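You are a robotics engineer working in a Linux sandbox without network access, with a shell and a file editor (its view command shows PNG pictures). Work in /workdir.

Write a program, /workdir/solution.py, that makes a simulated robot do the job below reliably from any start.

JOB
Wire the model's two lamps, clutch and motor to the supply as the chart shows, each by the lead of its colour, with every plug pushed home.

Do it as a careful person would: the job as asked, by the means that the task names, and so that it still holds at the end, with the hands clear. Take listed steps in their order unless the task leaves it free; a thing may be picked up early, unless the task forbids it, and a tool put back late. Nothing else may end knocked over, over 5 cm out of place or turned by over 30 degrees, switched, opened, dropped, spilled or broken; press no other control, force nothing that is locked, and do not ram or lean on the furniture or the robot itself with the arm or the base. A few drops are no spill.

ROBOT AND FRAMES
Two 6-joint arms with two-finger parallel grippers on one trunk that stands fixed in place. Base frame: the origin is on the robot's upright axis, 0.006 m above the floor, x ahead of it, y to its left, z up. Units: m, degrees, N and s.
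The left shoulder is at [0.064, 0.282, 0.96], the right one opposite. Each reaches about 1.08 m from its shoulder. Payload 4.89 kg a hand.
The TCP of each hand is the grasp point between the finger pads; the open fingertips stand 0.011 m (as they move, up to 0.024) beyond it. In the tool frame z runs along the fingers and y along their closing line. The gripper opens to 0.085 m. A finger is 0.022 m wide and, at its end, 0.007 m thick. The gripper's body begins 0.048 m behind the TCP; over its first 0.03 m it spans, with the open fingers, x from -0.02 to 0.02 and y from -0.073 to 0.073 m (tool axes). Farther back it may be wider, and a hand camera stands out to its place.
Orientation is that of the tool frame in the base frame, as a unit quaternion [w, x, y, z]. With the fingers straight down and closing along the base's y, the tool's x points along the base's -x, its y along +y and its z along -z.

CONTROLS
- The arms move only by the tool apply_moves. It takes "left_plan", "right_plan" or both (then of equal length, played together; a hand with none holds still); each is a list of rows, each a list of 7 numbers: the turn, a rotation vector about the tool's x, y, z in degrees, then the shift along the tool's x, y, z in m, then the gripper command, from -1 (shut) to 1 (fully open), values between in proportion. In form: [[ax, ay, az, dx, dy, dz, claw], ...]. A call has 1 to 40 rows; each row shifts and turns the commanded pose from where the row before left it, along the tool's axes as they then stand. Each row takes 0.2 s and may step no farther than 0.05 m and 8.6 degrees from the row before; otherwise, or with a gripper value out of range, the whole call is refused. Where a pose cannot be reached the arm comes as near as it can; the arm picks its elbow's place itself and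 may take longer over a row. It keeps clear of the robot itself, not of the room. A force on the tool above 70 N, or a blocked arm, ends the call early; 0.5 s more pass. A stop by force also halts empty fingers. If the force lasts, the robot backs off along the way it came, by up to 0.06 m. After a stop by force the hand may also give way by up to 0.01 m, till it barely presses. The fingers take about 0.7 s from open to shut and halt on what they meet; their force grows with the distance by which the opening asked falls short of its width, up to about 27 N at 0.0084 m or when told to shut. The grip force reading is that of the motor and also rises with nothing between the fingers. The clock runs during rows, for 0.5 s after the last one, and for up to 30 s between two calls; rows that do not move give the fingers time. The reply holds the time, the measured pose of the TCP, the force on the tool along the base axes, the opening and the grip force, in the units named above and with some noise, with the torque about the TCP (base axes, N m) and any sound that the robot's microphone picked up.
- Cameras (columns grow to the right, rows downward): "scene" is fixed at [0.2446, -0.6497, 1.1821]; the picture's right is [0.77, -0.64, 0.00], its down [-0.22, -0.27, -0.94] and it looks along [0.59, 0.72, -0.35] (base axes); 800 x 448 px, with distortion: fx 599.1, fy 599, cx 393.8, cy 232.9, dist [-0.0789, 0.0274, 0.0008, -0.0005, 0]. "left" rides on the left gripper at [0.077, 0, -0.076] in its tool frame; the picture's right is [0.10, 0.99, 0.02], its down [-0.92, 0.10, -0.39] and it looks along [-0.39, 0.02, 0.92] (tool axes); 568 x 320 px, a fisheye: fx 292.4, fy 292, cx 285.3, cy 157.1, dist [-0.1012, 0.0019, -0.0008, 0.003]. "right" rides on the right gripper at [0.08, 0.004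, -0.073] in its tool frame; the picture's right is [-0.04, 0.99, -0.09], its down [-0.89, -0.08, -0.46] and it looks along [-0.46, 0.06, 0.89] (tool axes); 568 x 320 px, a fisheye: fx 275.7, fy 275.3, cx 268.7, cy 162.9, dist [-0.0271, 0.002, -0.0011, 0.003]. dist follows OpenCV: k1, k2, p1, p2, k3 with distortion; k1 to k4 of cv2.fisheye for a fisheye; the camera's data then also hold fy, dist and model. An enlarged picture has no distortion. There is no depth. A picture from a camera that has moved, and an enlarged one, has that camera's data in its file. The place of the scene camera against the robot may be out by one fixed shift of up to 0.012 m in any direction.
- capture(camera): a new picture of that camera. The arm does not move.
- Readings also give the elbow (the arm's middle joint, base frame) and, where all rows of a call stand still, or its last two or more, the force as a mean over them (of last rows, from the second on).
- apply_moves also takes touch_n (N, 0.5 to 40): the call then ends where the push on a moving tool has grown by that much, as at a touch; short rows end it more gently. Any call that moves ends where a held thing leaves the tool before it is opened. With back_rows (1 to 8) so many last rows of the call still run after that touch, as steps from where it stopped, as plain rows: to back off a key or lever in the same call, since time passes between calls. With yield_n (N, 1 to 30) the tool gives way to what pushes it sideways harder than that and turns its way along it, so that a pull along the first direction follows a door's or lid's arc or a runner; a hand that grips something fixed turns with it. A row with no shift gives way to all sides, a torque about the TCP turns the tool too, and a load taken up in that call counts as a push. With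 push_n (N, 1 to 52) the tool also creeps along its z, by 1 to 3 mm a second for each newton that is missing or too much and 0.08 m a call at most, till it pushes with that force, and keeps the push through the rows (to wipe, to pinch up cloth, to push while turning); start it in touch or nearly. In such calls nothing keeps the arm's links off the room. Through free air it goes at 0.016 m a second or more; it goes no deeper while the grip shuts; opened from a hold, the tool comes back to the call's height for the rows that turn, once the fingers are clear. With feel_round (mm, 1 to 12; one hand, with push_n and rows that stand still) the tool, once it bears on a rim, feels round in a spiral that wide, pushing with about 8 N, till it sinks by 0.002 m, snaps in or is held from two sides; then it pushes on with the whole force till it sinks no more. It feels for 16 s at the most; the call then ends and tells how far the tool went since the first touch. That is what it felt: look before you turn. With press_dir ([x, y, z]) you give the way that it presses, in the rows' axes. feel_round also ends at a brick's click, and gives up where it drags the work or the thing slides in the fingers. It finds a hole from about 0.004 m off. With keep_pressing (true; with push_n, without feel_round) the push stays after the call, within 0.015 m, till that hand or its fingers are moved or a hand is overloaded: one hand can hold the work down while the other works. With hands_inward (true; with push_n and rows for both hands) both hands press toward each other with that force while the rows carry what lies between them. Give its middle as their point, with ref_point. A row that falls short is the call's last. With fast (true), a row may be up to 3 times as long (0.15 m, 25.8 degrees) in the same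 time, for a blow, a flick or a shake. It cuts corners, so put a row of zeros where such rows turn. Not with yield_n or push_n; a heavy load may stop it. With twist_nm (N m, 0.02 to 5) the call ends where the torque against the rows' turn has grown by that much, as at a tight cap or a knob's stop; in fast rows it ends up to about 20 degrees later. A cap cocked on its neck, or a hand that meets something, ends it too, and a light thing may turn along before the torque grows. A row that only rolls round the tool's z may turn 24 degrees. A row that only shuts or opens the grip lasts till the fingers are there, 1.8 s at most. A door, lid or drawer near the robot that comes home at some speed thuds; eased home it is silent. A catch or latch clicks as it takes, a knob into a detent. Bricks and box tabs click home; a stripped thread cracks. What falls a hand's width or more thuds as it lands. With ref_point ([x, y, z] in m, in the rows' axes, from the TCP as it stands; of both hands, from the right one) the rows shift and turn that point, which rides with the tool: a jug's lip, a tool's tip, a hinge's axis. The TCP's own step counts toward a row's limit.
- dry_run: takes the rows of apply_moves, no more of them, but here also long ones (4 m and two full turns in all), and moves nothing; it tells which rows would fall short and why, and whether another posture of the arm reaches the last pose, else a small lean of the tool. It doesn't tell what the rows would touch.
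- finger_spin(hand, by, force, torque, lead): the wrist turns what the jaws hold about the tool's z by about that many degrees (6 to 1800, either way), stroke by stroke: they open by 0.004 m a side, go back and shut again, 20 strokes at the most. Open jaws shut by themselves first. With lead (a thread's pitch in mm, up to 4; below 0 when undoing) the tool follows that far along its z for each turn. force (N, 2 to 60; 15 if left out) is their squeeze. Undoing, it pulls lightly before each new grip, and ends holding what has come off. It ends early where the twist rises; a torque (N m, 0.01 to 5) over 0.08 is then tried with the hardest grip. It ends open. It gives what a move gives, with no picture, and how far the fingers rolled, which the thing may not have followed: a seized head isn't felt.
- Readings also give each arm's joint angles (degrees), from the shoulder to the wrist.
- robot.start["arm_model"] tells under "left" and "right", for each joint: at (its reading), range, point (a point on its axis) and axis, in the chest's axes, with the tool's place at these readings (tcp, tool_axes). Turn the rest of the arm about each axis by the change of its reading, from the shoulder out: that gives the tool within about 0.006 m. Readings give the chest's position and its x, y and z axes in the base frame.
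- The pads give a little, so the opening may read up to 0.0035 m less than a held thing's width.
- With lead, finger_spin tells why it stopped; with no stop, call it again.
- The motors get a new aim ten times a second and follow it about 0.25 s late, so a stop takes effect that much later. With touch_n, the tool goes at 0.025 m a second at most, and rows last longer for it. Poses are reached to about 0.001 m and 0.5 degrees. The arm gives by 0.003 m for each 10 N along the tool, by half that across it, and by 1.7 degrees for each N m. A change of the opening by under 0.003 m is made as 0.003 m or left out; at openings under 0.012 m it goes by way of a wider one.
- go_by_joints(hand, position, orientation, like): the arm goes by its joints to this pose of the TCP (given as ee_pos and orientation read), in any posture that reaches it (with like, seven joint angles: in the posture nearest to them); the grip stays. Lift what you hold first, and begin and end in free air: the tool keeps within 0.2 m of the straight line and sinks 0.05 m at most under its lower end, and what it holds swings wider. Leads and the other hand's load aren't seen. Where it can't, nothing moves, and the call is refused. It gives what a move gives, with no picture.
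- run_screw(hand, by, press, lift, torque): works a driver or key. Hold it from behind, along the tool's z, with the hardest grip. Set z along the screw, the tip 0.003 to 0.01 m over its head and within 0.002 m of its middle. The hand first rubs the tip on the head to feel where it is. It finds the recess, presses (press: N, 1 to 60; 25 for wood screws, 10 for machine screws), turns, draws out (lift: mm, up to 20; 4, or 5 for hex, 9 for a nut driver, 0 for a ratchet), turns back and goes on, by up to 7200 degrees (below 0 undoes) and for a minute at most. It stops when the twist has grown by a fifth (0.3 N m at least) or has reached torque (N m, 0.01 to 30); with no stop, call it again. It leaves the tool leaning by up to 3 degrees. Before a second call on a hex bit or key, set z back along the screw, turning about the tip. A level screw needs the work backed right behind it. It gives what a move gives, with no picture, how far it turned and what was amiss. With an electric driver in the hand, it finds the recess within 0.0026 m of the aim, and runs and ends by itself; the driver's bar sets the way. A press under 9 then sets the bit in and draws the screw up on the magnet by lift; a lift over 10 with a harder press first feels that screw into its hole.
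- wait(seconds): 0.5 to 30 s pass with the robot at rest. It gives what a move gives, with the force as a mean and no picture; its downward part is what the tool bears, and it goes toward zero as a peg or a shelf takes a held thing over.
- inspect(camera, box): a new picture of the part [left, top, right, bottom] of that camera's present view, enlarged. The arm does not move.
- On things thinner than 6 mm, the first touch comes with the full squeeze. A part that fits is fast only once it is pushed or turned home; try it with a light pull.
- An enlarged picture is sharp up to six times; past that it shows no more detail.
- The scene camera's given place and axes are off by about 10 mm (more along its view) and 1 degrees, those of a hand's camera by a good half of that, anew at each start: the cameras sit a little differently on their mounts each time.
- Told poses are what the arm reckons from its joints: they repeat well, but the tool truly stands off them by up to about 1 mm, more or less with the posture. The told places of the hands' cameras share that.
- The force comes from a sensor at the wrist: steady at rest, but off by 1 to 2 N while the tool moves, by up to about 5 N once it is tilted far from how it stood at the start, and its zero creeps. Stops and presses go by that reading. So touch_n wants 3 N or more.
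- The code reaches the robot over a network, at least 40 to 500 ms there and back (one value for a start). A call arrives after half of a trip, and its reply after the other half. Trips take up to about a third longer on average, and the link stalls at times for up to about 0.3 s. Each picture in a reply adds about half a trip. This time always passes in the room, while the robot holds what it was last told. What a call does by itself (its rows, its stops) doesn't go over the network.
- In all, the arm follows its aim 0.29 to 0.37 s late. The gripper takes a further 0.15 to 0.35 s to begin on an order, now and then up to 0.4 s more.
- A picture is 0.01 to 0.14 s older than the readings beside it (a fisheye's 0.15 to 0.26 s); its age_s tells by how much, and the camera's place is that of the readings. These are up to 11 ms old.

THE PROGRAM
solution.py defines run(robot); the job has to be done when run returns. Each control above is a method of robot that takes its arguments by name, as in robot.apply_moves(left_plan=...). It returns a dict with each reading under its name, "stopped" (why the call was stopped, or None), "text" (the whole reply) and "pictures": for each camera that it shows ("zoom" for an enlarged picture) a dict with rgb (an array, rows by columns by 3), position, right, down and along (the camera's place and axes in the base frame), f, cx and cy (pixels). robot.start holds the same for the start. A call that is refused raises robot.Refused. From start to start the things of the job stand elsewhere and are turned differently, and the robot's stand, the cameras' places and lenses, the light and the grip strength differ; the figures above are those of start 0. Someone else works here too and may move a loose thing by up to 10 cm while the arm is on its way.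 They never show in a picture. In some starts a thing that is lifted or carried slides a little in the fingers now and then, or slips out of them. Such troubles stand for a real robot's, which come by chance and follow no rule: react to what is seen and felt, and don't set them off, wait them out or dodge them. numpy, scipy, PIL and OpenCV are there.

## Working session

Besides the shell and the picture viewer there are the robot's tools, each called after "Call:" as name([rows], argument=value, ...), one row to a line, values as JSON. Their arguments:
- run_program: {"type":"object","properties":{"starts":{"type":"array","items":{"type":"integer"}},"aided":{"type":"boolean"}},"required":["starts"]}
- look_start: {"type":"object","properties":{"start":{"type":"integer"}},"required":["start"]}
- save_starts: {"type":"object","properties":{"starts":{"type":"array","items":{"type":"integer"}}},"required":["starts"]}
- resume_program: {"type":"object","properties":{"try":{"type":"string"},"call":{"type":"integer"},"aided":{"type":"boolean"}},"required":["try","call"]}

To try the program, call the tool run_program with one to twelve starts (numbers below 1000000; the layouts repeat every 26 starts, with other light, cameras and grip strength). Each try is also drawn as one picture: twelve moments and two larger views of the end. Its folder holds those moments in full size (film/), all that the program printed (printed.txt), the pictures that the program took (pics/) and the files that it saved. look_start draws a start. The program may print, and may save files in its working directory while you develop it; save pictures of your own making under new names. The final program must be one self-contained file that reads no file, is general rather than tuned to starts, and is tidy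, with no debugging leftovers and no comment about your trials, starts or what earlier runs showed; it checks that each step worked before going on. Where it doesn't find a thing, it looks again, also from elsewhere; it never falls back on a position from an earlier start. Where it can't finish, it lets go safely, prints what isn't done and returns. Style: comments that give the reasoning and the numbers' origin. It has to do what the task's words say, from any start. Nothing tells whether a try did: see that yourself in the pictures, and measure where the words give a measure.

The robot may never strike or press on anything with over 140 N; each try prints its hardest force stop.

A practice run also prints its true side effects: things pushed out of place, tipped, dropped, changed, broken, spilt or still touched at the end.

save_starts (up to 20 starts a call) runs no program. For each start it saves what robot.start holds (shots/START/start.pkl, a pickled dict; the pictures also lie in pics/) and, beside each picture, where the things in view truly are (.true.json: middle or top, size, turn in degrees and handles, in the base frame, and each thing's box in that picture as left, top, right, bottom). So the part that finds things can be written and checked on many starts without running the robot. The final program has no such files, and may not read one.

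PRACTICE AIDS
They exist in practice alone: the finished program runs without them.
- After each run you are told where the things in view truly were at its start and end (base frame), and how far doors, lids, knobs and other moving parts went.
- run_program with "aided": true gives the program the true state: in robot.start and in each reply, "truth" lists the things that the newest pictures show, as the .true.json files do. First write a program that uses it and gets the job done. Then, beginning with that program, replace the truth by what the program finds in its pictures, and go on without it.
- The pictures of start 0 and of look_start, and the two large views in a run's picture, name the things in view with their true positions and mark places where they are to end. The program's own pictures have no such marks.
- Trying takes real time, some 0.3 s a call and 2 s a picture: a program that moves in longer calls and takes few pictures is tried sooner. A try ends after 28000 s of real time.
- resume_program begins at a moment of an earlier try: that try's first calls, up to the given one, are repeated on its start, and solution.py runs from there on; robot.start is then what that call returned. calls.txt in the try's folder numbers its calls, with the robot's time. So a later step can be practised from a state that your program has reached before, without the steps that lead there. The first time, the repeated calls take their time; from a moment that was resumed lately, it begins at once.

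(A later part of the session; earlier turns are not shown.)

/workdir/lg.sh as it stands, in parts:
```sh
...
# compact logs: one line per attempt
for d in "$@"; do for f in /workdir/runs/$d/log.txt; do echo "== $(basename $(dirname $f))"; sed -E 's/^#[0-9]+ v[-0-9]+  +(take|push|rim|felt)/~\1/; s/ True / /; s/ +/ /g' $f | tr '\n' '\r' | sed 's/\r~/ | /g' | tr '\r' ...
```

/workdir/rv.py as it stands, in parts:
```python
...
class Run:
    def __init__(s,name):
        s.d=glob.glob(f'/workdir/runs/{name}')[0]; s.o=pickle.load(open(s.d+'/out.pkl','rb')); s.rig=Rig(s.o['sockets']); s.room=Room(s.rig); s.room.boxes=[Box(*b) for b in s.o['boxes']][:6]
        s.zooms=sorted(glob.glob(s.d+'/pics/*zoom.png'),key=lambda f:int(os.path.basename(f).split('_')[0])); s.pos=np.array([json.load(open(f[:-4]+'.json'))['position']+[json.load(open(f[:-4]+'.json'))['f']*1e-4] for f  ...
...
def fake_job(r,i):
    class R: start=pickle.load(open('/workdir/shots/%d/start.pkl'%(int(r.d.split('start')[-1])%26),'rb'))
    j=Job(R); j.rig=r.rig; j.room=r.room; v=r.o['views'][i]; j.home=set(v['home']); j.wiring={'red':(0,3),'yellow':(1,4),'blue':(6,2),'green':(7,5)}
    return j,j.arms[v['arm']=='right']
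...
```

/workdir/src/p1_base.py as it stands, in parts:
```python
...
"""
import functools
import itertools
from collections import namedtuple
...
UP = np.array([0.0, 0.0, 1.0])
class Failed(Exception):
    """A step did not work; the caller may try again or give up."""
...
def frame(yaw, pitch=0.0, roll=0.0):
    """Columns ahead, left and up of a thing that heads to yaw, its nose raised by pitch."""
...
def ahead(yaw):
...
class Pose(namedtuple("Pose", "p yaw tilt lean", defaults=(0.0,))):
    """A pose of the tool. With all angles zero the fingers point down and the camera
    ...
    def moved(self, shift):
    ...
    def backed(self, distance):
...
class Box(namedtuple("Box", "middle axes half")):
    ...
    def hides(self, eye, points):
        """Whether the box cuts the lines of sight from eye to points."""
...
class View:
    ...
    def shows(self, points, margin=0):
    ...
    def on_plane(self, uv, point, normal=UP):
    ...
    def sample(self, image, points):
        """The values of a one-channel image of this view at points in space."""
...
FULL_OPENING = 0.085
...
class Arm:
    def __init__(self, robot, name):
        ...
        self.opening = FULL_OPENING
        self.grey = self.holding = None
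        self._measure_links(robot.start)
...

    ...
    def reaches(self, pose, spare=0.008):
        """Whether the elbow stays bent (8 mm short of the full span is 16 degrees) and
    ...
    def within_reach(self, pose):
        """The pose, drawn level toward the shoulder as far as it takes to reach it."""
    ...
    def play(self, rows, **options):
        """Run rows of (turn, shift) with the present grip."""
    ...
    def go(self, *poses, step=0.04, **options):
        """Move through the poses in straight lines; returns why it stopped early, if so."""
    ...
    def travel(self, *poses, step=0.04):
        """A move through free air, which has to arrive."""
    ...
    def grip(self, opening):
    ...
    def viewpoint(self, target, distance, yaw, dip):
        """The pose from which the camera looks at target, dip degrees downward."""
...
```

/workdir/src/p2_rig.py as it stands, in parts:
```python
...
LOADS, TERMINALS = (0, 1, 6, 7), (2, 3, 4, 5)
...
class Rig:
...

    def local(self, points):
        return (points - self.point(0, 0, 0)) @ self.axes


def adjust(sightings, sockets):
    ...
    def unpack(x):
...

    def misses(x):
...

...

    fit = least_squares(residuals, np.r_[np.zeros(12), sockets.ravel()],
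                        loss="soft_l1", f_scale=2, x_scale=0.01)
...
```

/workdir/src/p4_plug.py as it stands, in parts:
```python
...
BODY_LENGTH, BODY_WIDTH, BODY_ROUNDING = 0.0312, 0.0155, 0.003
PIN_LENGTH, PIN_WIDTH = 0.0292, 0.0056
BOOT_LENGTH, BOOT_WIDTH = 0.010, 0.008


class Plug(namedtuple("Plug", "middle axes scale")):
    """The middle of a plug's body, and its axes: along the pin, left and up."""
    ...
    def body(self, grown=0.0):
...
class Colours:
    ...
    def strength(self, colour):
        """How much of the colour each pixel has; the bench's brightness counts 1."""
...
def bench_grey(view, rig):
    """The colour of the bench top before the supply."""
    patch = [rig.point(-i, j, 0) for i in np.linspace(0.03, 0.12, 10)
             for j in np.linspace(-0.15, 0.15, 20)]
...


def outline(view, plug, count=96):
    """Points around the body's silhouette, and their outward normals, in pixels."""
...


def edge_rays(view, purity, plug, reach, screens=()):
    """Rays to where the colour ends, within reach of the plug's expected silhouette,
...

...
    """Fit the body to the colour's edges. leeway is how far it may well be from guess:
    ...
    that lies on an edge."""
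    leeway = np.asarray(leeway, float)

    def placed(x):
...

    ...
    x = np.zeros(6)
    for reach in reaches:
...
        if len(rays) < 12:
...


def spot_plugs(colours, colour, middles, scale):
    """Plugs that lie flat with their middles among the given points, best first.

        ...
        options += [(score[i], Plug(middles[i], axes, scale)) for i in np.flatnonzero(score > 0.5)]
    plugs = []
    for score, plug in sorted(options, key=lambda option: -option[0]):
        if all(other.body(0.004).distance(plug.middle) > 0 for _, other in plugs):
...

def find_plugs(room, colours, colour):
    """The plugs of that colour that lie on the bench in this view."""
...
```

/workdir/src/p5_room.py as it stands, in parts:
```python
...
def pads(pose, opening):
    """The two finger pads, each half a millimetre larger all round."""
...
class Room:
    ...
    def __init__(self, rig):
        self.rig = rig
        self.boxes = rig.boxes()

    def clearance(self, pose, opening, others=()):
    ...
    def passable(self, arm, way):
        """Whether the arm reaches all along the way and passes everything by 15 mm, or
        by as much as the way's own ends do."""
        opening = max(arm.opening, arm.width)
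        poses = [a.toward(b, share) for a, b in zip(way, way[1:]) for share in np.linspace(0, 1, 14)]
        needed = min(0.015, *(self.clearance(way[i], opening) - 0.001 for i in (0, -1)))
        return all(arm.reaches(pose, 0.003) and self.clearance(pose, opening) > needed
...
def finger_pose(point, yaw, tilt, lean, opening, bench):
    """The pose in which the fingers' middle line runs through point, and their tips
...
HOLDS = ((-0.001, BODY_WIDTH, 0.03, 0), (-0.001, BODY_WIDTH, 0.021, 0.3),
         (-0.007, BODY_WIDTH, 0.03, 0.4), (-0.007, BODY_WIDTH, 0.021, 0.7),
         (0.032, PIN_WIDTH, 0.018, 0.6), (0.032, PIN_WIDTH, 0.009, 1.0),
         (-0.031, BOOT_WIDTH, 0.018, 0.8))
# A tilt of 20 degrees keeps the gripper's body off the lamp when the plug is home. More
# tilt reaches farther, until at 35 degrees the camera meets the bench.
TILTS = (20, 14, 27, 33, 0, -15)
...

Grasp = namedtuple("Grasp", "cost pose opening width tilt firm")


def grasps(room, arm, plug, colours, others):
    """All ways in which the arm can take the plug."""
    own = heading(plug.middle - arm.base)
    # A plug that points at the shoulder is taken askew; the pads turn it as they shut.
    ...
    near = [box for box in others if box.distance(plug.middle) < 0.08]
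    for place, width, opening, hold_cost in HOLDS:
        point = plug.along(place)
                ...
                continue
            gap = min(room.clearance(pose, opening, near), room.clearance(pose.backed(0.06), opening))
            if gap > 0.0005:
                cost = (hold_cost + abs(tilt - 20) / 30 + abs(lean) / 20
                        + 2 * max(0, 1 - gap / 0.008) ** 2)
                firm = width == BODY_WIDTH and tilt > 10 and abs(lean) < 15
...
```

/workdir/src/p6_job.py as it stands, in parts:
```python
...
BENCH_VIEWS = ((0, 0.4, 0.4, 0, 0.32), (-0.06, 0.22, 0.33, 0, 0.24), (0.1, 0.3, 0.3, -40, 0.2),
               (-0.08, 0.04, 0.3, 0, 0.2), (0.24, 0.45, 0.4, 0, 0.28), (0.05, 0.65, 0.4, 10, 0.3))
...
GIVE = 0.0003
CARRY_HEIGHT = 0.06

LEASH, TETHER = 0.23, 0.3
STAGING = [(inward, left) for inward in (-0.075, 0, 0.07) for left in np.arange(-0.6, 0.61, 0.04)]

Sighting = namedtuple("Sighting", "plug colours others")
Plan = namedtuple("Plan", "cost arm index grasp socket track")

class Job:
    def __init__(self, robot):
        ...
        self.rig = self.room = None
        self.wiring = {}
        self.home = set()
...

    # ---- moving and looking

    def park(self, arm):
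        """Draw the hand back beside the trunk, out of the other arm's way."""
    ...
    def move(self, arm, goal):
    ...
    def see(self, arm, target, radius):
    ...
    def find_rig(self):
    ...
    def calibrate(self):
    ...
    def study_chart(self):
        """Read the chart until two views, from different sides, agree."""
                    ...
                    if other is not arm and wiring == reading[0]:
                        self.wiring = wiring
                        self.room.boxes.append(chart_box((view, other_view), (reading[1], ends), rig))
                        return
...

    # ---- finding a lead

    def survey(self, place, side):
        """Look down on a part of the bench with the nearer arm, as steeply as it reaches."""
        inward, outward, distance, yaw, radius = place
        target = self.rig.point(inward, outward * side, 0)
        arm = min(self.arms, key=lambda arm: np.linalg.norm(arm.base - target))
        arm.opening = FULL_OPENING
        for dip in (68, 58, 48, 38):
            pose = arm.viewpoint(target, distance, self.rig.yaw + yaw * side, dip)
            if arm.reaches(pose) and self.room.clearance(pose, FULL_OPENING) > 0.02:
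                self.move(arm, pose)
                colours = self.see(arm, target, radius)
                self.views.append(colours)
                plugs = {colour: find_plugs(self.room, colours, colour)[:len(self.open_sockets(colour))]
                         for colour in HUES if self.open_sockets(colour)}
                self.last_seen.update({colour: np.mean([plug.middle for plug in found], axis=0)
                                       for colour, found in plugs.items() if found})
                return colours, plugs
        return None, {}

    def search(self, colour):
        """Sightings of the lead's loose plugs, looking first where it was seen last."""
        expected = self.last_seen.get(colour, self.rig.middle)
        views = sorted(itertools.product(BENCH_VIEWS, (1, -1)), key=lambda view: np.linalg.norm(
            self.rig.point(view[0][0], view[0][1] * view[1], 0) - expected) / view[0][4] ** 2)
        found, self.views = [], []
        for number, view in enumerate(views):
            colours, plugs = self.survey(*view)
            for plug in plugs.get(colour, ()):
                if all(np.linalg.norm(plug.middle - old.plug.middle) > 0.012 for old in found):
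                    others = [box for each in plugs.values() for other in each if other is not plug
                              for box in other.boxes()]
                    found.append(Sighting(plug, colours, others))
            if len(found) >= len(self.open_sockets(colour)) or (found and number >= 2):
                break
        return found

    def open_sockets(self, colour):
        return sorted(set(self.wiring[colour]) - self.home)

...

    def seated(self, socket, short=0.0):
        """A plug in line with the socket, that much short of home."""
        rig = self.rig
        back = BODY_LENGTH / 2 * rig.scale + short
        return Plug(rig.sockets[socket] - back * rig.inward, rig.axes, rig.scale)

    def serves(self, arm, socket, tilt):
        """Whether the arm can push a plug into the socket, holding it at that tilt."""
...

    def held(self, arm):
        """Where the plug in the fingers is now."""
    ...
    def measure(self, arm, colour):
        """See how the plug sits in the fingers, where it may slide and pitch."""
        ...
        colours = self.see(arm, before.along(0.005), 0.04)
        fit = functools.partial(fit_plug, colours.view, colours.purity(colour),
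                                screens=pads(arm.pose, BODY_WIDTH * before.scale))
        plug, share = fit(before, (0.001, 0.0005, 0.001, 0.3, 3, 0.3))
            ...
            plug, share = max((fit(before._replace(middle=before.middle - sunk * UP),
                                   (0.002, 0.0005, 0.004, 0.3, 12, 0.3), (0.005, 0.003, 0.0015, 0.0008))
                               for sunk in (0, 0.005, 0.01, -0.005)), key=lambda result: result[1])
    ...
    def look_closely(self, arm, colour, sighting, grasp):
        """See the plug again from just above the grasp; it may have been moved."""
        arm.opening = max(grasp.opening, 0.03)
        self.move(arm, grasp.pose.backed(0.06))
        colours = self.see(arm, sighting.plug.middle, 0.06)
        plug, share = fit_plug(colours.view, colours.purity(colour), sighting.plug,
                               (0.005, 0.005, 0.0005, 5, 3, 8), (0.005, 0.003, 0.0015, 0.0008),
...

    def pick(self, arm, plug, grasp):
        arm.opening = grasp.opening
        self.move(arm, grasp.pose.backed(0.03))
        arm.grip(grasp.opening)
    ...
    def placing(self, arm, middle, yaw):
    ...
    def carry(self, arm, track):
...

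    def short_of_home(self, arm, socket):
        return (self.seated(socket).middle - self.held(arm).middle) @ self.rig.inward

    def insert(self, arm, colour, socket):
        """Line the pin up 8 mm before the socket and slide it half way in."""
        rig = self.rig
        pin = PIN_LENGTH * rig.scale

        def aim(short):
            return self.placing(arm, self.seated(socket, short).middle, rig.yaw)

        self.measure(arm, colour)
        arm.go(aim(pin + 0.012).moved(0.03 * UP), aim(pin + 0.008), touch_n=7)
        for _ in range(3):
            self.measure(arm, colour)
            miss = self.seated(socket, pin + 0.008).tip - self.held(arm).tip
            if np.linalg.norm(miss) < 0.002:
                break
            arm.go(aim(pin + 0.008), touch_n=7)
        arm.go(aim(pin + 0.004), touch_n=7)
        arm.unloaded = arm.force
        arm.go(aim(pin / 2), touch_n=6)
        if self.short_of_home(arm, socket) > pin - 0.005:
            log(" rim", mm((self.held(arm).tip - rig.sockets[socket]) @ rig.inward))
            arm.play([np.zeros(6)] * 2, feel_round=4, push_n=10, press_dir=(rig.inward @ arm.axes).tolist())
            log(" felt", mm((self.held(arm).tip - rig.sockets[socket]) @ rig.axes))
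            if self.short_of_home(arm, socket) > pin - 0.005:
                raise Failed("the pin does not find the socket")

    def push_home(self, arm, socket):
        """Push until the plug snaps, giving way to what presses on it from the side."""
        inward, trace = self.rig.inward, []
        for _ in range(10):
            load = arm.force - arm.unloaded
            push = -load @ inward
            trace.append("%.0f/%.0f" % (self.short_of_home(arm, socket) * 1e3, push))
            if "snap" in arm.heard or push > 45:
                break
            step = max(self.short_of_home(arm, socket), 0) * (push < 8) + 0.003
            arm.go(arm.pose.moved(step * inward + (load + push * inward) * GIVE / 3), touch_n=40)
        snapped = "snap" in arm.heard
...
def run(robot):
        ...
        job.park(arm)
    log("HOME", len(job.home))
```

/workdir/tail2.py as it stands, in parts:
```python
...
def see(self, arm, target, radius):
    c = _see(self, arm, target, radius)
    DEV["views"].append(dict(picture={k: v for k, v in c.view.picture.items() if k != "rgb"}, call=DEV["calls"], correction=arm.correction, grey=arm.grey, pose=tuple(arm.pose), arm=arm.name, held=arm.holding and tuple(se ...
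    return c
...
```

```bash
cd /workdir && cat > ed.py <<'EOF'
class Ed:
    def __init__(s,p): s.p='/workdir/'+p; s.s=open(s.p).read()
    def __enter__(s): return s
    def __exit__(s,*a):
        if a[0] is None: open(s.p,'w').write(s.s)
    def sub(s,a,b,new):
        i=s.s.index(a); j=s.s.index(b,i) if b else len(s.s); s.s=s.s[:i]+new+s.s[j:]
    def rep(s,a,b):
        assert a in s.s,a; s.s=s.s.replace(a,b)
EOF
cp src/p6_job.py tmp/p6_old.py; mv src/p6_job.py src/p7_job.py
python3 - <<'EOF'
from ed import Ed
with Ed('src/p2_rig.py') as e:
    e.sub('''    fit = least_squares(residuals''',None,'''    # The second, harsher loss disregards a dot that was taken for a socket.
    x = np.r_[np.zeros(12), sockets.ravel()]
    for loss in ("soft_l1", "cauchy"):
        x = least_squares(residuals, x, loss=loss, f_scale=2, x_scale=0.01).x
    return *unpack(x), np.median(np.abs(misses(x)))


''')
    e.rep('''    def local(self, points):
''','''    def seated(self, socket, short=0.0):
        """A plug in line with the socket, that much short of home."""
        back = BODY_LENGTH / 2 * self.scale + short
        return Plug(self.sockets[socket] - back * self.inward, self.axes, self.scale)

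    def local(self, points):
''')
with Ed('src/p4_plug.py') as e:
    e.rep("BOOT_LENGTH, BOOT_WIDTH = 0.010, 0.008","BOOT_LENGTH, BOOT_WIDTH = 0.010, 0.008\nCABLE_WIDTH = 0.005")
    e.sub('''    patch = [rig.point(-i''','''def outline(''','''    patch = np.array([rig.point(-i, j, 0) for i in np.linspace(0.03, 0.12, 10)
                      for j in np.linspace(-0.15, 0.15, 20)])
    patch = patch[view.shows(patch)]
    return np.array([np.median(view.sample(view.rgb[..., c], patch)) for c in range(3)])


''')
    e.sub('def find_plugs(',None,'''def coloured_points(room, colours, colour, height):
    """Every other pixel of that colour, as a point at that height over the bench."""
    view, rig = colours.view, room.rig
    pixels = 2 * np.argwhere(colours.strength(colour)[::2, ::2] > 0.2)[:, ::-1]
    points = view.on_plane(pixels, rig.point(0, 0, height))
    return points[(np.abs(rig.local(points)) < (0.38, 0.8, 1)).all(1) & ~room.hides(view, points)]


def find_plugs(room, colours, colour):
    """The plugs of that colour that lie on the bench in this view, best first."""
    middles = coloured_points(room, colours, colour, BODY_WIDTH) - BODY_WIDTH / 2 * UP
    plugs = []
    for score, guess in spot_plugs(colours, colour, middles, room.rig.scale)[:4]:
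        plug, share = fit_plug(colours, colour, guess, (0.003, 0.003, 0.0003, 1, 1, 8))
        around = plug.middle + 0.03 * np.array([ahead(yaw) for yaw in range(0, 360, 15)])
        if share > 0.6 and score + share > 1.45 and colours.bare(around).mean() > 0.35:
            plugs.append(plug)
    return plugs


def find_cable(room, colours, colour):
    """Straight bits of cable with bare bench for a finger on each side. They are given
    in the form of plugs, so that they can be taken and carried in the same way."""
    points = coloured_points(room, colours, colour, CABLE_WIDTH / 2)
    along = np.outer(np.linspace(-0.012, 0.012, 5), (1, 0, 0))
    beside = np.array([(x, y, 0) for x in (-0.012, 0, 0.012) for y in (-0.016, -0.008, 0.008, 0.016)])
    purity, options = colours.purity(colour), []
    for yaw in range(-90, 90, 10):
        axes = frame(room.rig.yaw + yaw)
        score = (colours.view.sample(purity, points[:, None] + along @ axes.T).min(1)
                 * colours.bare(points[:, None] + beside @ axes.T).all(1))
        options += [(score[i], Plug(points[i], axes, 1.0)) for i in np.flatnonzero(score > 0.25)]
    return [bit for _, bit in apart(options)]


def standing_out(rig, colours, colour, socket, screens=()):
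    """How far a plug of that colour is short of home in the socket; None without one."""
    plug, share = max((fit_plug(colours, colour, rig.seated(socket, short),
                                (0.004, 0.0007, 0.0005, 10, 1, 1), screens=screens)
                       for short in np.arange(0, 0.021, 0.005)), key=lambda fit: round(fit[1], 1))
    log("  stands", socket, "%.2f" % share, mm((rig.seated(socket).middle - plug.middle) @ rig.inward), quiet=True)
    return (rig.seated(socket).middle - plug.middle) @ rig.inward if share > 0.45 else None


''')
    e.sub('''    plugs = []
    for score, plug in sorted(options''','def coloured_points','''    return apart(options)


''')
    e.rep('def spot_plugs(','''def apart(options):
    """Of (score, plug) options, best first, those that overlap no better one."""
    kept = []
    for score, plug in sorted(options, key=lambda option: -option[0]):
        if all(other.body(0.004).distance(plug.middle) > 0 for _, other in kept):
            kept.append((score, plug))
    return kept


def spot_plugs(''')
    e.rep("def fit_plug(view, purity, guess, leeway, reaches=(0.003, 0.0015, 0.0008), screens=()):","def fit_plug(colours, colour, guess, leeway, reach=0.003, screens=()):")
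    e.rep("    leeway = np.asarray(leeway, float)\n","    view, purity, leeway = colours.view, colours.purity(colour), np.array(leeway)\n")
    e.rep("    for reach in reaches:\n        rays, share = edge_rays(view, purity, placed(x), reach, screens)","    for band in sorted({reach, 0.003, 0.0015, 0.0008}, reverse=True):\n        rays, share = edge_rays(view, purity, placed(x), band, screens)")
with Ed('src/p5_room.py') as e:
    e.rep('''        self.boxes = rig.boxes()
''','''        self.fixed = rig.boxes()
        self.plugged = set()

    @property
    def boxes(self):
        return self.fixed + [box for socket in self.plugged for box in self.rig.seated(socket).boxes()]
''')
    e.rep("or\n        by as much as the way's own ends do.","or\n        by half as much as the way's own ends do.")
    e.rep("needed = min(0.015, *(self.clearance(way[i], opening) - 0.001 for i in (0, -1)))","ends = min(self.clearance(way[0], opening), self.clearance(way[-1], opening))\n        needed = min(0.015, ends / 2, ends - 0.002)")
    e.rep('''         (-0.031, BOOT_WIDTH, 0.018, 0.8))
''','''         (-0.031, BOOT_WIDTH, 0.018, 0.8))
CABLE_HOLDS = ((0, CABLE_WIDTH, 0.02, 2),)
''')
    e.rep('''Grasp = namedtuple("Grasp", "cost pose opening width tilt firm")


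def grasps(room, arm, plug, colours, others):
    """All ways in which the arm can take the plug."""
''','''# A plug or a bit of cable as it was seen, with the other loose plugs' boxes in that view.
Sighting = namedtuple("Sighting", "plug colours others holds")
Grasp = namedtuple("Grasp", "cost pose opening width tilt firm")


def grasps(room, arm, sighting):
    """All ways in which the arm can take what was sighted."""
    plug, colours, others, holds = sighting
''')
    e.rep("hold_cost in HOLDS:","hold_cost in holds:")
    e.rep("gap = min(room.clearance(pose, opening, near), room.clearance(pose.backed(0.06), opening))","gap = min(room.clearance(pose.backed(back), opening, near) for back in (0, 0.02, 0.06))")
    e.rep('''abs(lean) / 20
                        + 2''','''abs(lean) / 60
                        + max(0, short + 0.002) / 0.005 + 2''')
with Ed('src/p7_job.py') as e:
    e.sub("LANE = ","class Job:",'''CARRY_HEIGHT = 0.06
# The arm gives by 3 mm for each 10 N.
GIVE = 0.0003


''')
    e.sub("        self.wiring = {}","    # ---- moving","        self.leads = []\n\n")
    e.rep('''                        self.wiring = wiring
                        self.room.boxes.append(''','''                        self.leads = [Lead(*entry, self.room) for entry in wiring.items()]
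                        self.room.fixed.append(''')
    e.sub("    # ---- finding a lead","    def held(",'''    # ---- finding a lead

    def look_down(self, target, distance, yaw, radius, dips=(68, 58, 48, 38)):
        """A view of target by the nearer arm, as steep as it reaches; None if none can."""
        for arm in sorted(self.arms, key=lambda arm: np.linalg.norm(arm.base - target)):
            for dip in dips:
                pose = arm.viewpoint(target, distance, self.rig.yaw + yaw, dip)
                if arm.reaches(pose) and self.room.clearance(pose, FULL_OPENING) > 0.02:
                    self.move(arm, pose)
                    if arm.opening < FULL_OPENING:
                        arm.grip(FULL_OPENING)
                    return self.see(arm, target, radius)
        return None

    def survey(self, place, side):
        """Look at a part of the bench; gives the view and each colour's loose plugs."""
        inward, outward, distance, yaw, radius = place
        colours = self.look_down(self.rig.point(inward, outward * side, 0), distance, yaw * side, radius)
        plugs = {}
        for lead in self.leads:
            if colours and lead.open:
                plugs[lead.colour] = find_plugs(self.room, colours, lead.colour)[:len(lead.open)]
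                lead.last_seen = [plug.middle for plug in plugs[lead.colour]] or lead.last_seen
        return colours, plugs

    def search(self, lead):
        """Look for the lead, first where it should be, until its loose plugs are found
        and there is a good plan, or more views are unlikely to help."""
        expected = np.mean(lead.last_seen, axis=0)
        places = sorted(itertools.product(BENCH_VIEWS, (1, -1)), key=lambda view: np.linalg.norm(
            self.rig.point(view[0][0], view[0][1] * view[1], 0) - expected) / view[0][4] ** 2)
        planner = Planner(self.room, self.arms, lead)
        for number, place in enumerate(places, 1):
            planner.add_view(*self.survey(*place))
            if len(planner.sightings) == len(lead.open) or number >= 3:
                plan = planner.best(thorough=number >= 4)
                if plan and (plan.cost < GOOD_PLAN or number >= 4):
                    return planner, plan
        raise Failed("no part of it is found that can be taken")

    # ---- one plug

''')
    e.rep("functools.partial(fit_plug, colours.view, colours.purity(colour),\n                                screens","functools.partial(fit_plug, colours, colour, screens")
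    e.rep("(0.002, 0.0005, 0.004, 0.3, 12, 0.3), (0.005, 0.003, 0.0015, 0.0008))","(0.002, 0.0005, 0.004, 0.3, 12, 0.3), 0.005)")
    e.sub("        plug, share = fit_plug(colours.view, colours.purity(colour), sighting.plug","    def pick(",'''        if sighting.holds is CABLE_HOLDS:
            bits = find_cable(self.room, colours, colour)
            plug = min(bits, key=lambda bit: np.linalg.norm(bit.middle - sighting.plug.middle), default=None)
        else:
            plug, share = fit_plug(colours, colour, sighting.plug, (0.005, 0.005, 0.0005, 5, 3, 8),
                                   0.005, pads(arm.pose, arm.opening))
            log(" near", "%.2f" % share, mm((plug.middle - sighting.plug.middle) @ plug.axes), "p%.0f" % plug.pitch, quiet=share > 0.8 and abs(plug.pitch) < 4)
            plug = plug if share > 0.55 else None
        if plug is None:
            raise Failed("it is not where it was seen")
        return sighting._replace(plug=plug, colours=colours)

''')
    e.rep("        arm.opening = max(grasp.opening, 0.03)\n","        arm.opening = grasp.opening\n")
    e.sub("    def short_of_home(",None,'''    def short_of_home(self, arm, socket):
        return (self.rig.seated(socket).middle - self.held(arm).middle) @ self.rig.inward

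    def insert(self, arm, colour, socket):
        """Line the pin up before the socket and slide it half way in."""
        rig = self.rig
        pin = PIN_LENGTH * rig.scale

        def aim(short):
            return self.placing(arm, rig.seated(socket, short).middle, rig.yaw)

        for _ in range(4):
            self.measure(arm, colour)
            if not (arm.reaches(aim(0), 0.003) and aim(0).tilt < 42
                    and self.room.clearance(aim(0.008), arm.width) > 0.001):
                raise Failed("the plug sits badly in the fingers")
            miss = (self.held(arm).tip - rig.seated(socket, pin + 0.008).tip) @ rig.axes
            if np.linalg.norm(miss) < 0.002:
                break
            # Down comes last, so as to pass over the other leads.
            if arm.go(aim(pin + 0.012).moved(miss[2] * UP), aim(pin + 0.008), touch_n=7):
                raise Failed("something is in the way before the socket")
        arm.go(aim(pin + 0.004), touch_n=7)
        arm.unloaded = arm.force
        arm.go(aim(pin / 2), touch_n=6)
        for spiral in (4, 8):
            if self.short_of_home(arm, socket) < pin - 0.005:
                return
            log(" rim", mm((self.held(arm).tip - rig.sockets[socket]) @ rig.inward))
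            arm.play([np.zeros(6)] * 2, feel_round=spiral, push_n=10, press_dir=(rig.inward @ arm.axes).tolist())
            log(" felt", mm((self.held(arm).tip - rig.sockets[socket]) @ rig.axes))
        if self.short_of_home(arm, socket) > pin - 0.005:
            raise Failed("the pin does not find the socket")

    def push(self, arm, free, travel):
        """Push toward the panel until the plug snaps, the force passes 55 N (a push fit
        takes up to 45) or the hand has gone by travel. Past the free stretch it goes by
        10 N at a time, and it gives way to the side."""
        inward, start, trace = self.rig.inward, arm.p, []
        for _ in range(12):
            load, gone = arm.force - arm.unloaded, (arm.p - start) @ inward
            force = -load @ inward
            trace.append("%.0f/%.0f" % ((travel - gone) * 1e3, force))
            if "snap" in arm.heard or force > 55 or gone > travel:
                break
            step = max(free - gone, 0) * (force < 8) + 10 * GIVE
            arm.go(arm.pose.moved(step * inward + (load + force * inward) * GIVE / 3), touch_n=40)
        snapped = "snap" in arm.heard
        log(" push", *(trace if len(trace) > 5 or not snapped else trace[-1:]), snapped)
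        # The arm is sprung by the push, and would jump at the panel when the fingers open.
        for _ in range(3):
            force = (arm.unloaded - arm.force) @ inward
            if force > 5:
                arm.go(arm.pose.moved(-0.8 * GIVE * (force - 1) * inward))
        return snapped

    def plug_in(self, arm, colour, socket):
        self.insert(arm, colour, socket)
        short = self.short_of_home(arm, socket)
        # Going on past home means that the plug slides in the fingers instead.
        snapped = self.push(arm, short, short + 0.002)
        self.let_go(arm)
        self.room.plugged.add(socket)
        if not snapped:
            self.doubtful.add(socket)
            self.check([socket])

    def press_home(self, socket, short):
        """Push a plug that stands in its socket by the back of its body, which takes any
        force: the fingers close round the boot to 10.5 mm, 5 less than the body's width.
        Their slight tilt keeps the gripper's body off the lamp."""
        rig = self.rig
        behind = rig.seated(socket, short).along(-BODY_LENGTH / 2) - 0.015 * rig.inward
        arms = sorted(self.arms, key=lambda arm: np.linalg.norm(arm.base - behind))
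        for tilt, arm in itertools.product((8, 20), arms):
            pose = finger_pose(behind, rig.yaw, tilt, 0, BOOT_WIDTH, rig.bench)
            if arm.reaches(pose.moved((short + 0.015) * rig.inward), 0.003):
                arm.opening = 0.022
                self.move(arm, pose.backed(0.04))
                if arm.go(pose, touch_n=7):
                    raise Failed("there is no room behind the plug")
                arm.grip(0.0105)
                arm.unloaded = arm.force
                snapped = self.push(arm, short + 0.002, short + 0.01)
                arm.go(arm.pose.moved(-0.003 * rig.inward))
                self.let_go(arm)
                return snapped
        return False

    def check(self, sockets):
        """Look at these plugged sockets: press home what stands out or has not snapped,
        and count a socket as open again if its plug is gone."""
        rig = self.rig
        colour = {socket: lead.colour for lead in self.leads for socket in lead.sockets}
        target = np.mean([rig.seated(socket).middle for socket in sockets], axis=0)
        pressed = set()
        for _ in range(3):
            colours = self.look_down(target, 0.24, 0, 0.12, (58, 48, 38))
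            if colours is None:
                raise Failed("the sockets cannot be looked at")
            loose = []
            for socket in self.room.plugged.intersection(sockets):
                short = standing_out(rig, colours, colour[socket], socket)
                if short is None:
                    log(" gone", socket)
                    self.room.plugged.remove(socket)
                    self.doubtful.discard(socket)
                elif short > 0.002 or (socket in self.doubtful and socket not in pressed):
                    loose.append((socket, max(short, 0)))
                else:
                    self.doubtful.discard(socket)
            if not loose:
                return
            for socket, short in loose:
                log(" press", socket, mm(short))
                pressed.add(socket)
                self.doubtful.add(socket)
                if self.press_home(socket, short):
                    self.doubtful.remove(socket)

    def lay_down(self, arm):
        plug = self.held(arm)
        rest = self.placing(arm, np.r_[plug.middle[:2], self.rig.bench + BODY_WIDTH / 2], plug.yaw)
        arm.go(rest._replace(tilt=np.clip(rest.tilt, -15, 33)), touch_n=4)
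        self.let_go(arm)

    def let_go(self, arm):
        arm.holding = None
        arm.grip(max(arm.opening, arm.width + 0.01))
        arm.go(arm.within_reach(arm.pose.backed(0.06)), step=0.015)

    # ---- all leads

    def advance(self, lead):
        """Move one plug of the lead: home if that is a good plan, else to a better place."""
        planner, plan = self.search(lead)
        log(lead.colour, *[where(self.rig, s.plug) for s in planner.sightings], truth=len(planner.sightings) != len(lead.open) and lead.colour)
        arm = plan.arm
        try:
            plan = planner.revised(plan, self.look_closely(arm, lead.colour, plan.sighting, plan.grasp))
            log(" take", arm.name[0], mm(self.rig.local(plan.sighting.plug.middle)[1]).round(), "c%.1f/%.1f t%d l%d w%.0f ->" % (plan.grasp.cost, plan.cost, plan.grasp.tilt, plan.grasp.pose.lean, plan.grasp.width * 1e3), plan.socket if plan.socket is not None else mm(self.rig.local(plan.track[-1])[:2]))
            self.pick(arm, plan.sighting.plug, plan.grasp)
            self.carry(arm, plan.track)
            lead.last_seen = [towed(point, plan.track[-1], LEASH) for point in lead.last_seen]
            if plan.socket is None:
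                lead.last_seen.append(plan.track[-1])
                self.lay_down(arm)
            else:
                self.plug_in(arm, lead.colour, plan.socket)
        except Failed as why:
            log(" !", why)
            lead.failed.append(plan.grasp.pose.p)
            self.withdraw(planner)

    def withdraw(self, planner=None):
        """Lay down what a hand still holds, in a free place if one is known, and lift
        the hands off the bench."""
        rig = self.rig
        for arm in self.arms:
            if arm.holding and arm.width > 0.002:
                inward, left, _ = rig.local(self.held(arm).tip)
                if abs(left) < 0.24 and -0.015 < inward < 0.04:
                    arm.go(arm.pose.moved(-(inward + 0.02) * rig.inward), step=0.01)
                refuge = planner and planner.refuge(arm, self.held(arm).middle)
                if refuge:
                    with contextlib.suppress(Failed):
                        self.carry(arm, refuge)
                    planner.lead.last_seen = [self.held(arm).middle]
                self.lay_down(arm)
            elif arm.holding or arm.p[2] < rig.bench + 0.07:
                self.let_go(arm)

    def wire(self):
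        for side in (-1, 1):
            self.survey(BENCH_VIEWS[0], side)
        for _ in range(3):
            while waiting := [lead for lead in self.leads if lead.open and lead.moves < MOST_MOVES]:
                lead = min(waiting, key=Lead.turn)
                lead.moves += 1
                try:
                    self.advance(lead)
                except Failed as why:
                    log(" !!", why, truth=lead.colour)
                    lead.moves += 3
            plugged = set(self.room.plugged)
            for group in (LOADS[:2], TERMINALS, LOADS[2:]):
                if plugged.intersection(group):
                    self.check(group)
            if plugged == self.room.plugged:
                return


def run(robot):
    job = Job(robot)
    job.find_rig()
    job.calibrate()
    job.study_chart()
    job.wire()
    for arm in job.arms:
        job.park(arm)
    log("HOME", len(job.room.plugged), job.doubtful or "")
''')
    e.rep("        self.leads = []\n","        self.leads = []\n        self.doubtful = set()\n")
with Ed('src/p1_base.py') as e:
    e.rep("import functools\n","import contextlib\nimport functools\n")
    e.rep("self.grey = self.holding = None","self.grey = self.holding = self.unloaded = None\n        self.heard = \"\"")
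with Ed('tail2.py') as e:
    e.rep("set(self.home)","set(self.room.plugged)"); e.rep("len(job.home)","len(job.room.plugged - job.doubtful)")
with Ed('rv.py') as e:
    e.rep("s.room.boxes=","s.room.fixed="); e.rep("j.home=set(v['home']); j.wiring={'red':(0,3),'yellow':(1,4),'blue':(6,2),'green':(7,5)}","j.room.plugged=set(v['home']); j.leads=[Lead(*e,j.room) for e in {'red':(0,3),'yellow':(1,4),'blue':(6,2),'green':(7,5)}.items()]")
EOF
cat > src/p6_plan.py <<'EOF'
# ---------------------------------------------------------------- what to move next

# Plugs travel in a lane this far before the panel, about midway to the bench's edge.
LANE = -0.085
# A lead is 0.34 m long. It is stiff enough to tow its other plug from 0.23 m on, and a
# plug is taken no farther than 0.3 m from the socket that holds the other one.
LEASH, TETHER = 0.23, 0.3
# Places, inward and leftward, where a plug may be laid down to be taken again.
SPOTS = [(inward, left) for inward in (-0.075, 0, 0.07) for left in np.arange(-0.6, 0.61, 0.04)]
# Plans are weighed by cost. An easy one has about 1, an extra move adds 2, and leaving
# a plug where it is hard to take adds 4.
GOOD_PLAN = 3
MOST_MOVES = 14

Plan = namedtuple("Plan", "cost arm sighting grasp socket track")


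def towed(point, tug, leash):
    """Where a point on a leash ends when the leash's other end is at tug."""
    return tug + (point - tug) * min(1, leash / (np.linalg.norm(point - tug) + 1e-9))


def hemmed_in(room, point):
    """0 where a hand has room for a plug that lies any way round, rising to 1 by a box."""
    gap = min(box.distance(point + 0.01 * UP) for box in room.boxes)
    return np.clip((0.075 - gap) / 0.04, 0, 1)


class Lead:
    def __init__(self, colour, sockets, room):
        self.colour, self.sockets, self.room = colour, sockets, room
        self.last_seen = [room.rig.point(0.15, 0, 0)]
        self.failed = []
        self.moves = 0

    @property
    def open(self):
        return [socket for socket in self.sockets if socket not in self.room.plugged]

    @property
    def anchors(self):
        """The feet of the sockets that hold the lead."""
        rig = self.room.rig
        return [np.r_[rig.sockets[socket][:2], rig.bench]
                for socket in self.room.plugged.intersection(self.sockets)]

    def turn(self):
        """A lead that is begun goes first, then the one nearest to the panel's front,
        which lies in the others' way. One that needs room, or gives trouble, waits."""
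        inward, left, _ = self.room.rig.local(np.mean(self.last_seen, axis=0))
        cramped = max(hemmed_in(self.room, point) for point in self.last_seen) * (inward > 0.05)
        return self.moves // 5, len(self.open), abs(left) + 2 * max(inward + 0.03, 0) + 0.5 * cramped


class Planner:
    """Gathers views of one lead and weighs the ways to go on with it: a plug into a
    socket, or a plug or the cable to a place on the bench from which that goes better."""

    def __init__(self, room, arms, lead):
        self.room, self.rig, self.arms, self.lead = room, room.rig, arms, lead
        self.views, self.sightings = [], []

    def add_view(self, colours, plugs):
        if colours is None:
            return
        self.views.append(colours)
        for plug in plugs[self.lead.colour]:
            if len(self.sightings) < len(self.lead.open) and all(
                    old.plug.body(0.004).distance(plug.middle) > 0 for old in self.sightings):
                others = [box for each in plugs.values() for other in each if other is not plug
                          for box in other.boxes()]
                self.sightings.append(Sighting(plug, colours, others, HOLDS))

    def best(self, thorough=False):
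        """The cheapest plan, or None. Only a thorough search thinks of the cable."""
        plans = [plan for sighting in self.sightings for plan in self.plans(sighting, self.arms)]
        if thorough and not any(plan.cost < 2 * GOOD_PLAN for plan in plans):
            plans += [plan for bit in self.cable_bits() for plan in self.plans(bit, self.arms)]
        return min(plans, key=lambda plan: plan.cost, default=None)

    def revised(self, plan, sighting):
        """The plan made anew for a closer sighting of the same thing."""
        self.sightings = [sighting if old is plan.sighting else old for old in self.sightings]
        plans = list(self.plans(sighting, [plan.arm]))
        if not plans:
            raise Failed("there is no room for the fingers")
        return min(plans, key=lambda plan: plan.cost)

    def cable_bits(self):
        """The few bits of cable that are nearest to a loose plug, or if none is seen,
        farthest from the sockets."""
        bits = [Sighting(bit, colours, [], CABLE_HOLDS) for colours in self.views
                for bit in find_cable(self.room, colours, self.lead.colour)]
        bits = [bit for bit in bits
                if all(np.linalg.norm(bit.plug.middle - p) > 0.03 for p in self.lead.failed)]
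        start = np.mean(self.lead.anchors or [self.rig.middle], axis=0)
        return sorted(bits, key=lambda bit: min(
            (np.linalg.norm(bit.plug.middle - seen.plug.along(-0.06)) for seen in self.sightings),
            default=-np.linalg.norm(bit.plug.middle - start)))[:16:2]

    def ways_to_take(self, sighting, arm):
        """Grasps, cheapest first; each failure with one counts against it."""
        return sorted((grasp._replace(cost=grasp.cost + sum(
            np.linalg.norm(grasp.pose.p - p) < 0.004 for p in self.lead.failed))
            for grasp in grasps(self.room, arm, sighting)), key=lambda grasp: grasp.cost)

    def serves(self, arm, socket, tilt):
        """Whether the arm can push a plug into the socket, holding it at that tilt."""
        beyond = self.rig.seated(socket, -0.008).middle
        return arm.reaches(finger_pose(beyond, self.rig.yaw, tilt, 0, BODY_WIDTH, self.rig.bench))

    def track(self, start, end):
        """Points on the bench by which a plug gets from start to end, 0.1 m clear of the
        row's end as far as the lead allows."""
        rig = self.rig
        (inward, left, _), (end_inward, end_left, _) = rig.local(start), rig.local(end)
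        if inward > -0.04 and abs(left) + inward > 0.24:
            wide = np.sign(left) * max(abs(left), np.sign(left) * end_left, 0.36)
            corners = [rig.point(inward, wide, 0), rig.point(end_inward, wide, 0)]
        else:
            corners = [rig.point(min(end_inward, LANE), left, 0)]
        for anchor in self.lead.anchors:
            corners = [towed(corner, anchor, max(TETHER, np.linalg.norm(start - anchor)))
                       for corner in corners]
        return [*corners, end]

    def awkwardness(self, point):
        """0 where a plug is easy to take, rising to 1 by a box or at the end of the reach."""
        far = min(np.linalg.norm((point - arm.base)[:2]) for arm in self.arms)
        return max(hemmed_in(self.room, point), min((far - 0.97) / 0.06, 1))

    def trailing_cost(self, mate, stuck, way, leash):
        """What speaks against towing the plug at mate behind this way."""
        point, snag = mate, False
        for a, b in zip(way, way[1:]):
            for share in np.linspace(0, 1, 8):
                point = towed(point, a + share * (b - a), leash)
                snag |= self.room.fixed[0].distance(point + 0.01 * UP) < -0.005
        left_stuck = stuck and np.linalg.norm(point - mate) < 0.06
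        crowded = any(np.linalg.norm(point - self.rig.seated(socket, 0.08).middle) < 0.07
                      for socket in self.room.plugged)
        return 4 * max(self.awkwardness(point), left_stuck) + 4 * snag + crowded

    @functools.lru_cache(1)
    def spots(self, views):
        """(place, cost) of the spots that the views show free, but for the lead itself."""
        rig, free_spots = self.rig, []
        patch = np.mgrid[-0.04:0.05:16j, -0.035:0.035:13j, :1].reshape(3, -1).T @ rig.axes.T
        own = [colours.purity(self.lead.colour) for colours in views]
        for inward, left in SPOTS:
            spot, free = rig.point(inward, left, 0), 0
            for colours, purity in zip(views, own):
                bare = colours.bare(spot + patch)
                if bare.mean() > 0.6:
                    free = max(free, np.mean(bare | (colours.view.sample(purity, spot + patch) > 0.1)))
            useful = any(arm.reaches(Pose(spot, rig.yaw, 20).backed(0.03), 0.03) and self.serves(arm, socket, 27)
                         for arm in self.arms for socket in self.lead.open)
            if free > 0.75:
                free_spots.append((spot, 8 * (1 - free) + 4 * self.awkwardness(spot) + 4 * (not useful)
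                                   + 8 * (inward + 0.075) + abs(abs(left) - 0.36)))
        return free_spots

    def places_for(self, arm, slack):
        """The spots that the arm reaches well, within slack of the lead's socket."""
        return [(spot, cost) for spot, cost in self.spots(tuple(self.views))
                if arm.reaches(Pose(spot, self.rig.yaw, 10).backed(0.08))
                and all(np.linalg.norm(spot - anchor) < slack for anchor in self.lead.anchors)]

    def refuge(self, arm, start):
        """The track to the best spot for a plug that cannot be put in as it is held."""
        places = self.places_for(arm, TETHER)
        return places and self.track(start, min(
            places, key=lambda place: place[1] + 3 * np.linalg.norm(place[0] - start))[0])

    def plans(self, sighting, arms):
        rig, lead, start = self.rig, self.lead, sighting.plug.middle
        mate = min((other for other in self.sightings if other is not sighting),
                   key=lambda other: np.linalg.norm(other.plug.middle - start), default=None)
        stuck = mate and not any(grasp.firm and grasp.cost < GOOD_PLAN for arm in self.arms
                                 for grasp in grasps(self.room, arm, mate))
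        leash, slack = LEASH, TETHER
        if sighting.holds is CABLE_HOLDS:
            leash = np.linalg.norm(mate.plug.middle - start) if mate else 0
            slack = max((np.linalg.norm(start - anchor) for anchor in lead.anchors), default=0)
        for arm in arms:
            options = self.ways_to_take(sighting, arm)
            goals = [(None, spot, 2 + 0.5 * lead.moves + cost + 2 * (np.linalg.norm(spot - start) < 0.05), options)
                     for spot, cost in self.places_for(arm, slack)]
            goals += [(socket, rig.point(LANE, rig.local(rig.sockets[socket])[1], 0), 0,
                       [grasp for grasp in options if grasp.firm and self.serves(arm, socket, grasp.tilt)])
                      for socket in lead.open]
            for socket, end, cost, suitable in goals:
                if suitable:
                    track = self.track(start, end)
                    if mate:
                        cost += self.trailing_cost(mate.plug.middle, stuck, [start, *track], leash)
                    yield Plan(cost + suitable[0].cost + np.linalg.norm(start - arm.base),
                               arm, sighting, suitable[0], socket, track)


EOF
./build.sh tail2.py; sed -i 's/(take|push|rim|felt)/(take|push|rim|felt|press)/' lg.sh
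```

```text
(no output)
```

Call:
run_program(starts=[1,5,2,7], aided=true)

```text
start 1: the program ran to its end; ended at 686 s after 257 calls; force stops 0; side effects: none; picture: runs/015_start1/film.png
truly, at the start (base frame, m): red lead middle [0.916, 0.448, 0.737]; red plug middle [1.029, 0.43, 0.742], turned -125.0 degrees; red plug middle [1.024, 0.369, 0.742], turned -114.0 degrees; yellow lead middle [0.918, 0.249, 0.783]; yellow plug middle [1.026, 0.241, 0.744], turned -101.0 degrees; blue lead middle [0.747, -0.364, 0.737]; blue plug middle [0.869, -0.346, 0.742], turned -86.0 degrees; blue plug middle [0.863, -0.423, 0.742], turned -114.0 degrees; green lead middle [0.63, -0.515, 0.737]; green plug middle [0.675, -0.398, 0.742], turned -43.0 degrees; green plug middle [0.766, -0.475, 0.742], turned -65.0 degrees
truly, at the end (base frame, m): red lead middle [0.736, 0.108, 0.758]; red plug middle [0.821, -0.004, 0.763], turned -97.0 degrees; red plug middle [0.844, 0.194, 0.763], turned -96.0 degrees; yellow lead middle [0.78, 0.01, 0.761]; yellow plug middle [0.834, 0.111, 0.763], turned -96.0 degrees; yellow plug middle [0.815, -0.048, 0.763], turned 63.0 degrees; blue lead middle [0.719, -0.051, 0.76]; blue plug middle [0.801, -0.163, 0.763], turned -97.0 degrees; blue plug middle [0.825, 0.041, 0.763], turned -97.0 degrees; green lead middle [0.704, -0.156, 0.749]; green plug middle [0.791, -0.246, 0.763], turned -97.0 degrees; green plug middle [0.81, -0.093, 0.763], turned -97.0 degrees
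home 8 t 686.2

start 5: the program ran to its end; ended at 730 s after 270 calls; force stops 0; side effects: none; picture: runs/015_start5/film.png
truly, at the start (base frame, m): red lead middle [0.808, 0.383, 0.734]; red plug middle [0.902, 0.464, 0.738], turned -61.0 degrees; red plug middle [0.925, 0.422, 0.738], turned -61.0 degrees; yellow lead middle [0.784, 0.301, 0.737]; yellow plug middle [0.879, 0.358, 0.738], turned -89.0 degrees; yellow plug middle [0.917, 0.262, 0.738], turned -100.0 degrees; blue lead middle [0.915, -0.304, 0.734]; blue plug middle [1.025, -0.231, 0.738], turned -61.0 degrees; green lead middle [0.882, -0.359, 0.735]; green plug middle [0.996, -0.372, 0.738], turned -122.0 degrees; green plug middle [0.991, -0.435, 0.738], turned -117.0 degrees
truly, at the end (base frame, m): red lead middle [0.731, 0.104, 0.746]; red plug middle [0.831, 0.007, 0.759], turned -4.0 degrees; red plug middle [0.833, 0.207, 0.759], turned -101.0 degrees; yellow lead middle [0.758, 0.08, 0.75]; yellow plug middle [0.832, 0.123, 0.759], turned -91.0 degrees; yellow plug middle [0.829, -0.036, 0.759], turned 68.0 degrees; blue lead middle [0.753, -0.045, 0.754]; blue plug middle [0.831, 0.051, 0.759], turned -91.0 degrees; blue plug middle [0.829, -0.152, 0.759], turned -91.0 degrees; green lead middle [0.784, -0.176, 0.751]; green plug middle [0.829, -0.08, 0.759], turned -90.0 degrees; green plug middle [0.827, -0.236, 0.759], turned -91.0 degrees
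home 8 t 729.4

start 2: the program ran to its end; ended at 472 s after 210 calls; force stops 0; side effects: none; picture: runs/015_start2/film.png
truly, at the start (base frame, m): red lead middle [0.737, 0.755, 0.747]; red plug middle [0.85, 0.744, 0.752], turned -139.0 degrees; red plug middle [0.833, 0.667, 0.752], turned -125.0 degrees; yellow lead middle [0.636, 0.368, 0.747]; yellow plug middle [0.71, 0.486, 0.752], turned -41.0 degrees; yellow plug middle [0.75, 0.395, 0.752], turned -46.0 degrees; blue lead middle [0.818, -0.11, 0.748]; blue plug middle [0.827, 0.003, 0.752], turned -25.0 degrees; blue plug middle [0.91, -0.031, 0.752], turned -82.0 degrees; green lead middle [0.811, -0.228, 0.747]; green plug middle [0.897, -0.144, 0.752], turned -63.0 degrees; green plug middle [0.931, -0.186, 0.752], turned -57.0 degrees
truly, at the end (base frame, m): red lead middle [0.708, 0.337, 0.771]; red plug middle [0.825, 0.263, 0.773], turned -76.0 degrees; red plug middle [0.774, 0.457, 0.773], turned -75.0 degrees; yellow lead middle [0.705, 0.271, 0.757]; yellow plug middle [0.796, 0.376, 0.773], turned -75.0 degrees; yellow plug middle [0.835, 0.221, 0.773], turned -75.0 degrees; blue lead middle [0.759, 0.183, 0.761]; blue plug middle [0.865, 0.109, 0.773], turned -76.0 degrees; blue plug middle [0.813, 0.305, 0.773], turned -75.0 degrees; green lead middle [0.773, 0.082, 0.76]; green plug middle [0.886, 0.028, 0.773], turned -76.0 degrees; green plug middle [0.847, 0.18, 0.773], turned -76.0 degrees
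home 8 t 471.5

start 7: the program ran to its end; ended at 541 s after 220 calls; force stops 0; side effects: none; picture: runs/015_start7/film.png
truly, at the start (base frame, m): red lead middle [0.783, 0.494, 0.75]; red plug middle [0.907, 0.503, 0.755], turned -97.0 degrees; red plug middle [0.901, 0.455, 0.755], turned -97.0 degrees; yellow lead middle [0.769, 0.465, 0.753]; yellow plug middle [0.88, 0.402, 0.755], turned -129.0 degrees; yellow plug middle [0.807, 0.344, 0.755], turned -166.0 degrees; blue lead middle [0.624, -0.134, 0.75]; blue plug middle [0.744, -0.129, 0.755], turned -135.0 degrees; blue plug middle [0.696, -0.262, 0.755], turned -131.0 degrees; green lead middle [0.84, -0.314, 0.75]; green plug middle [0.937, -0.233, 0.755], turned -57.0 degrees; green plug middle [0.967, -0.309, 0.755], turned -78.0 degrees
truly, at the end (base frame, m): red lead middle [0.71, 0.173, 0.771]; red plug middle [0.803, 0.07, 0.776], turned -91.0 degrees; red plug middle [0.808, 0.269, 0.776], turned -91.0 degrees; yellow lead middle [0.709, 0.103, 0.765]; yellow plug middle [0.804, 0.025, 0.776], turned -91.0 degrees; yellow plug middle [0.806, 0.185, 0.776], turned -91.0 degrees; blue lead middle [0.708, 0.012, 0.769]; blue plug middle [0.802, -0.091, 0.776], turned -91.0 degrees; blue plug middle [0.805, 0.114, 0.776], turned -91.0 degrees; green lead middle [0.704, -0.094, 0.764]; green plug middle [0.801, -0.175, 0.776], turned -91.0 degrees; green plug middle [0.803, -0.019, 0.776], turned -91.0 degrees
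home 8 t 541.2
```

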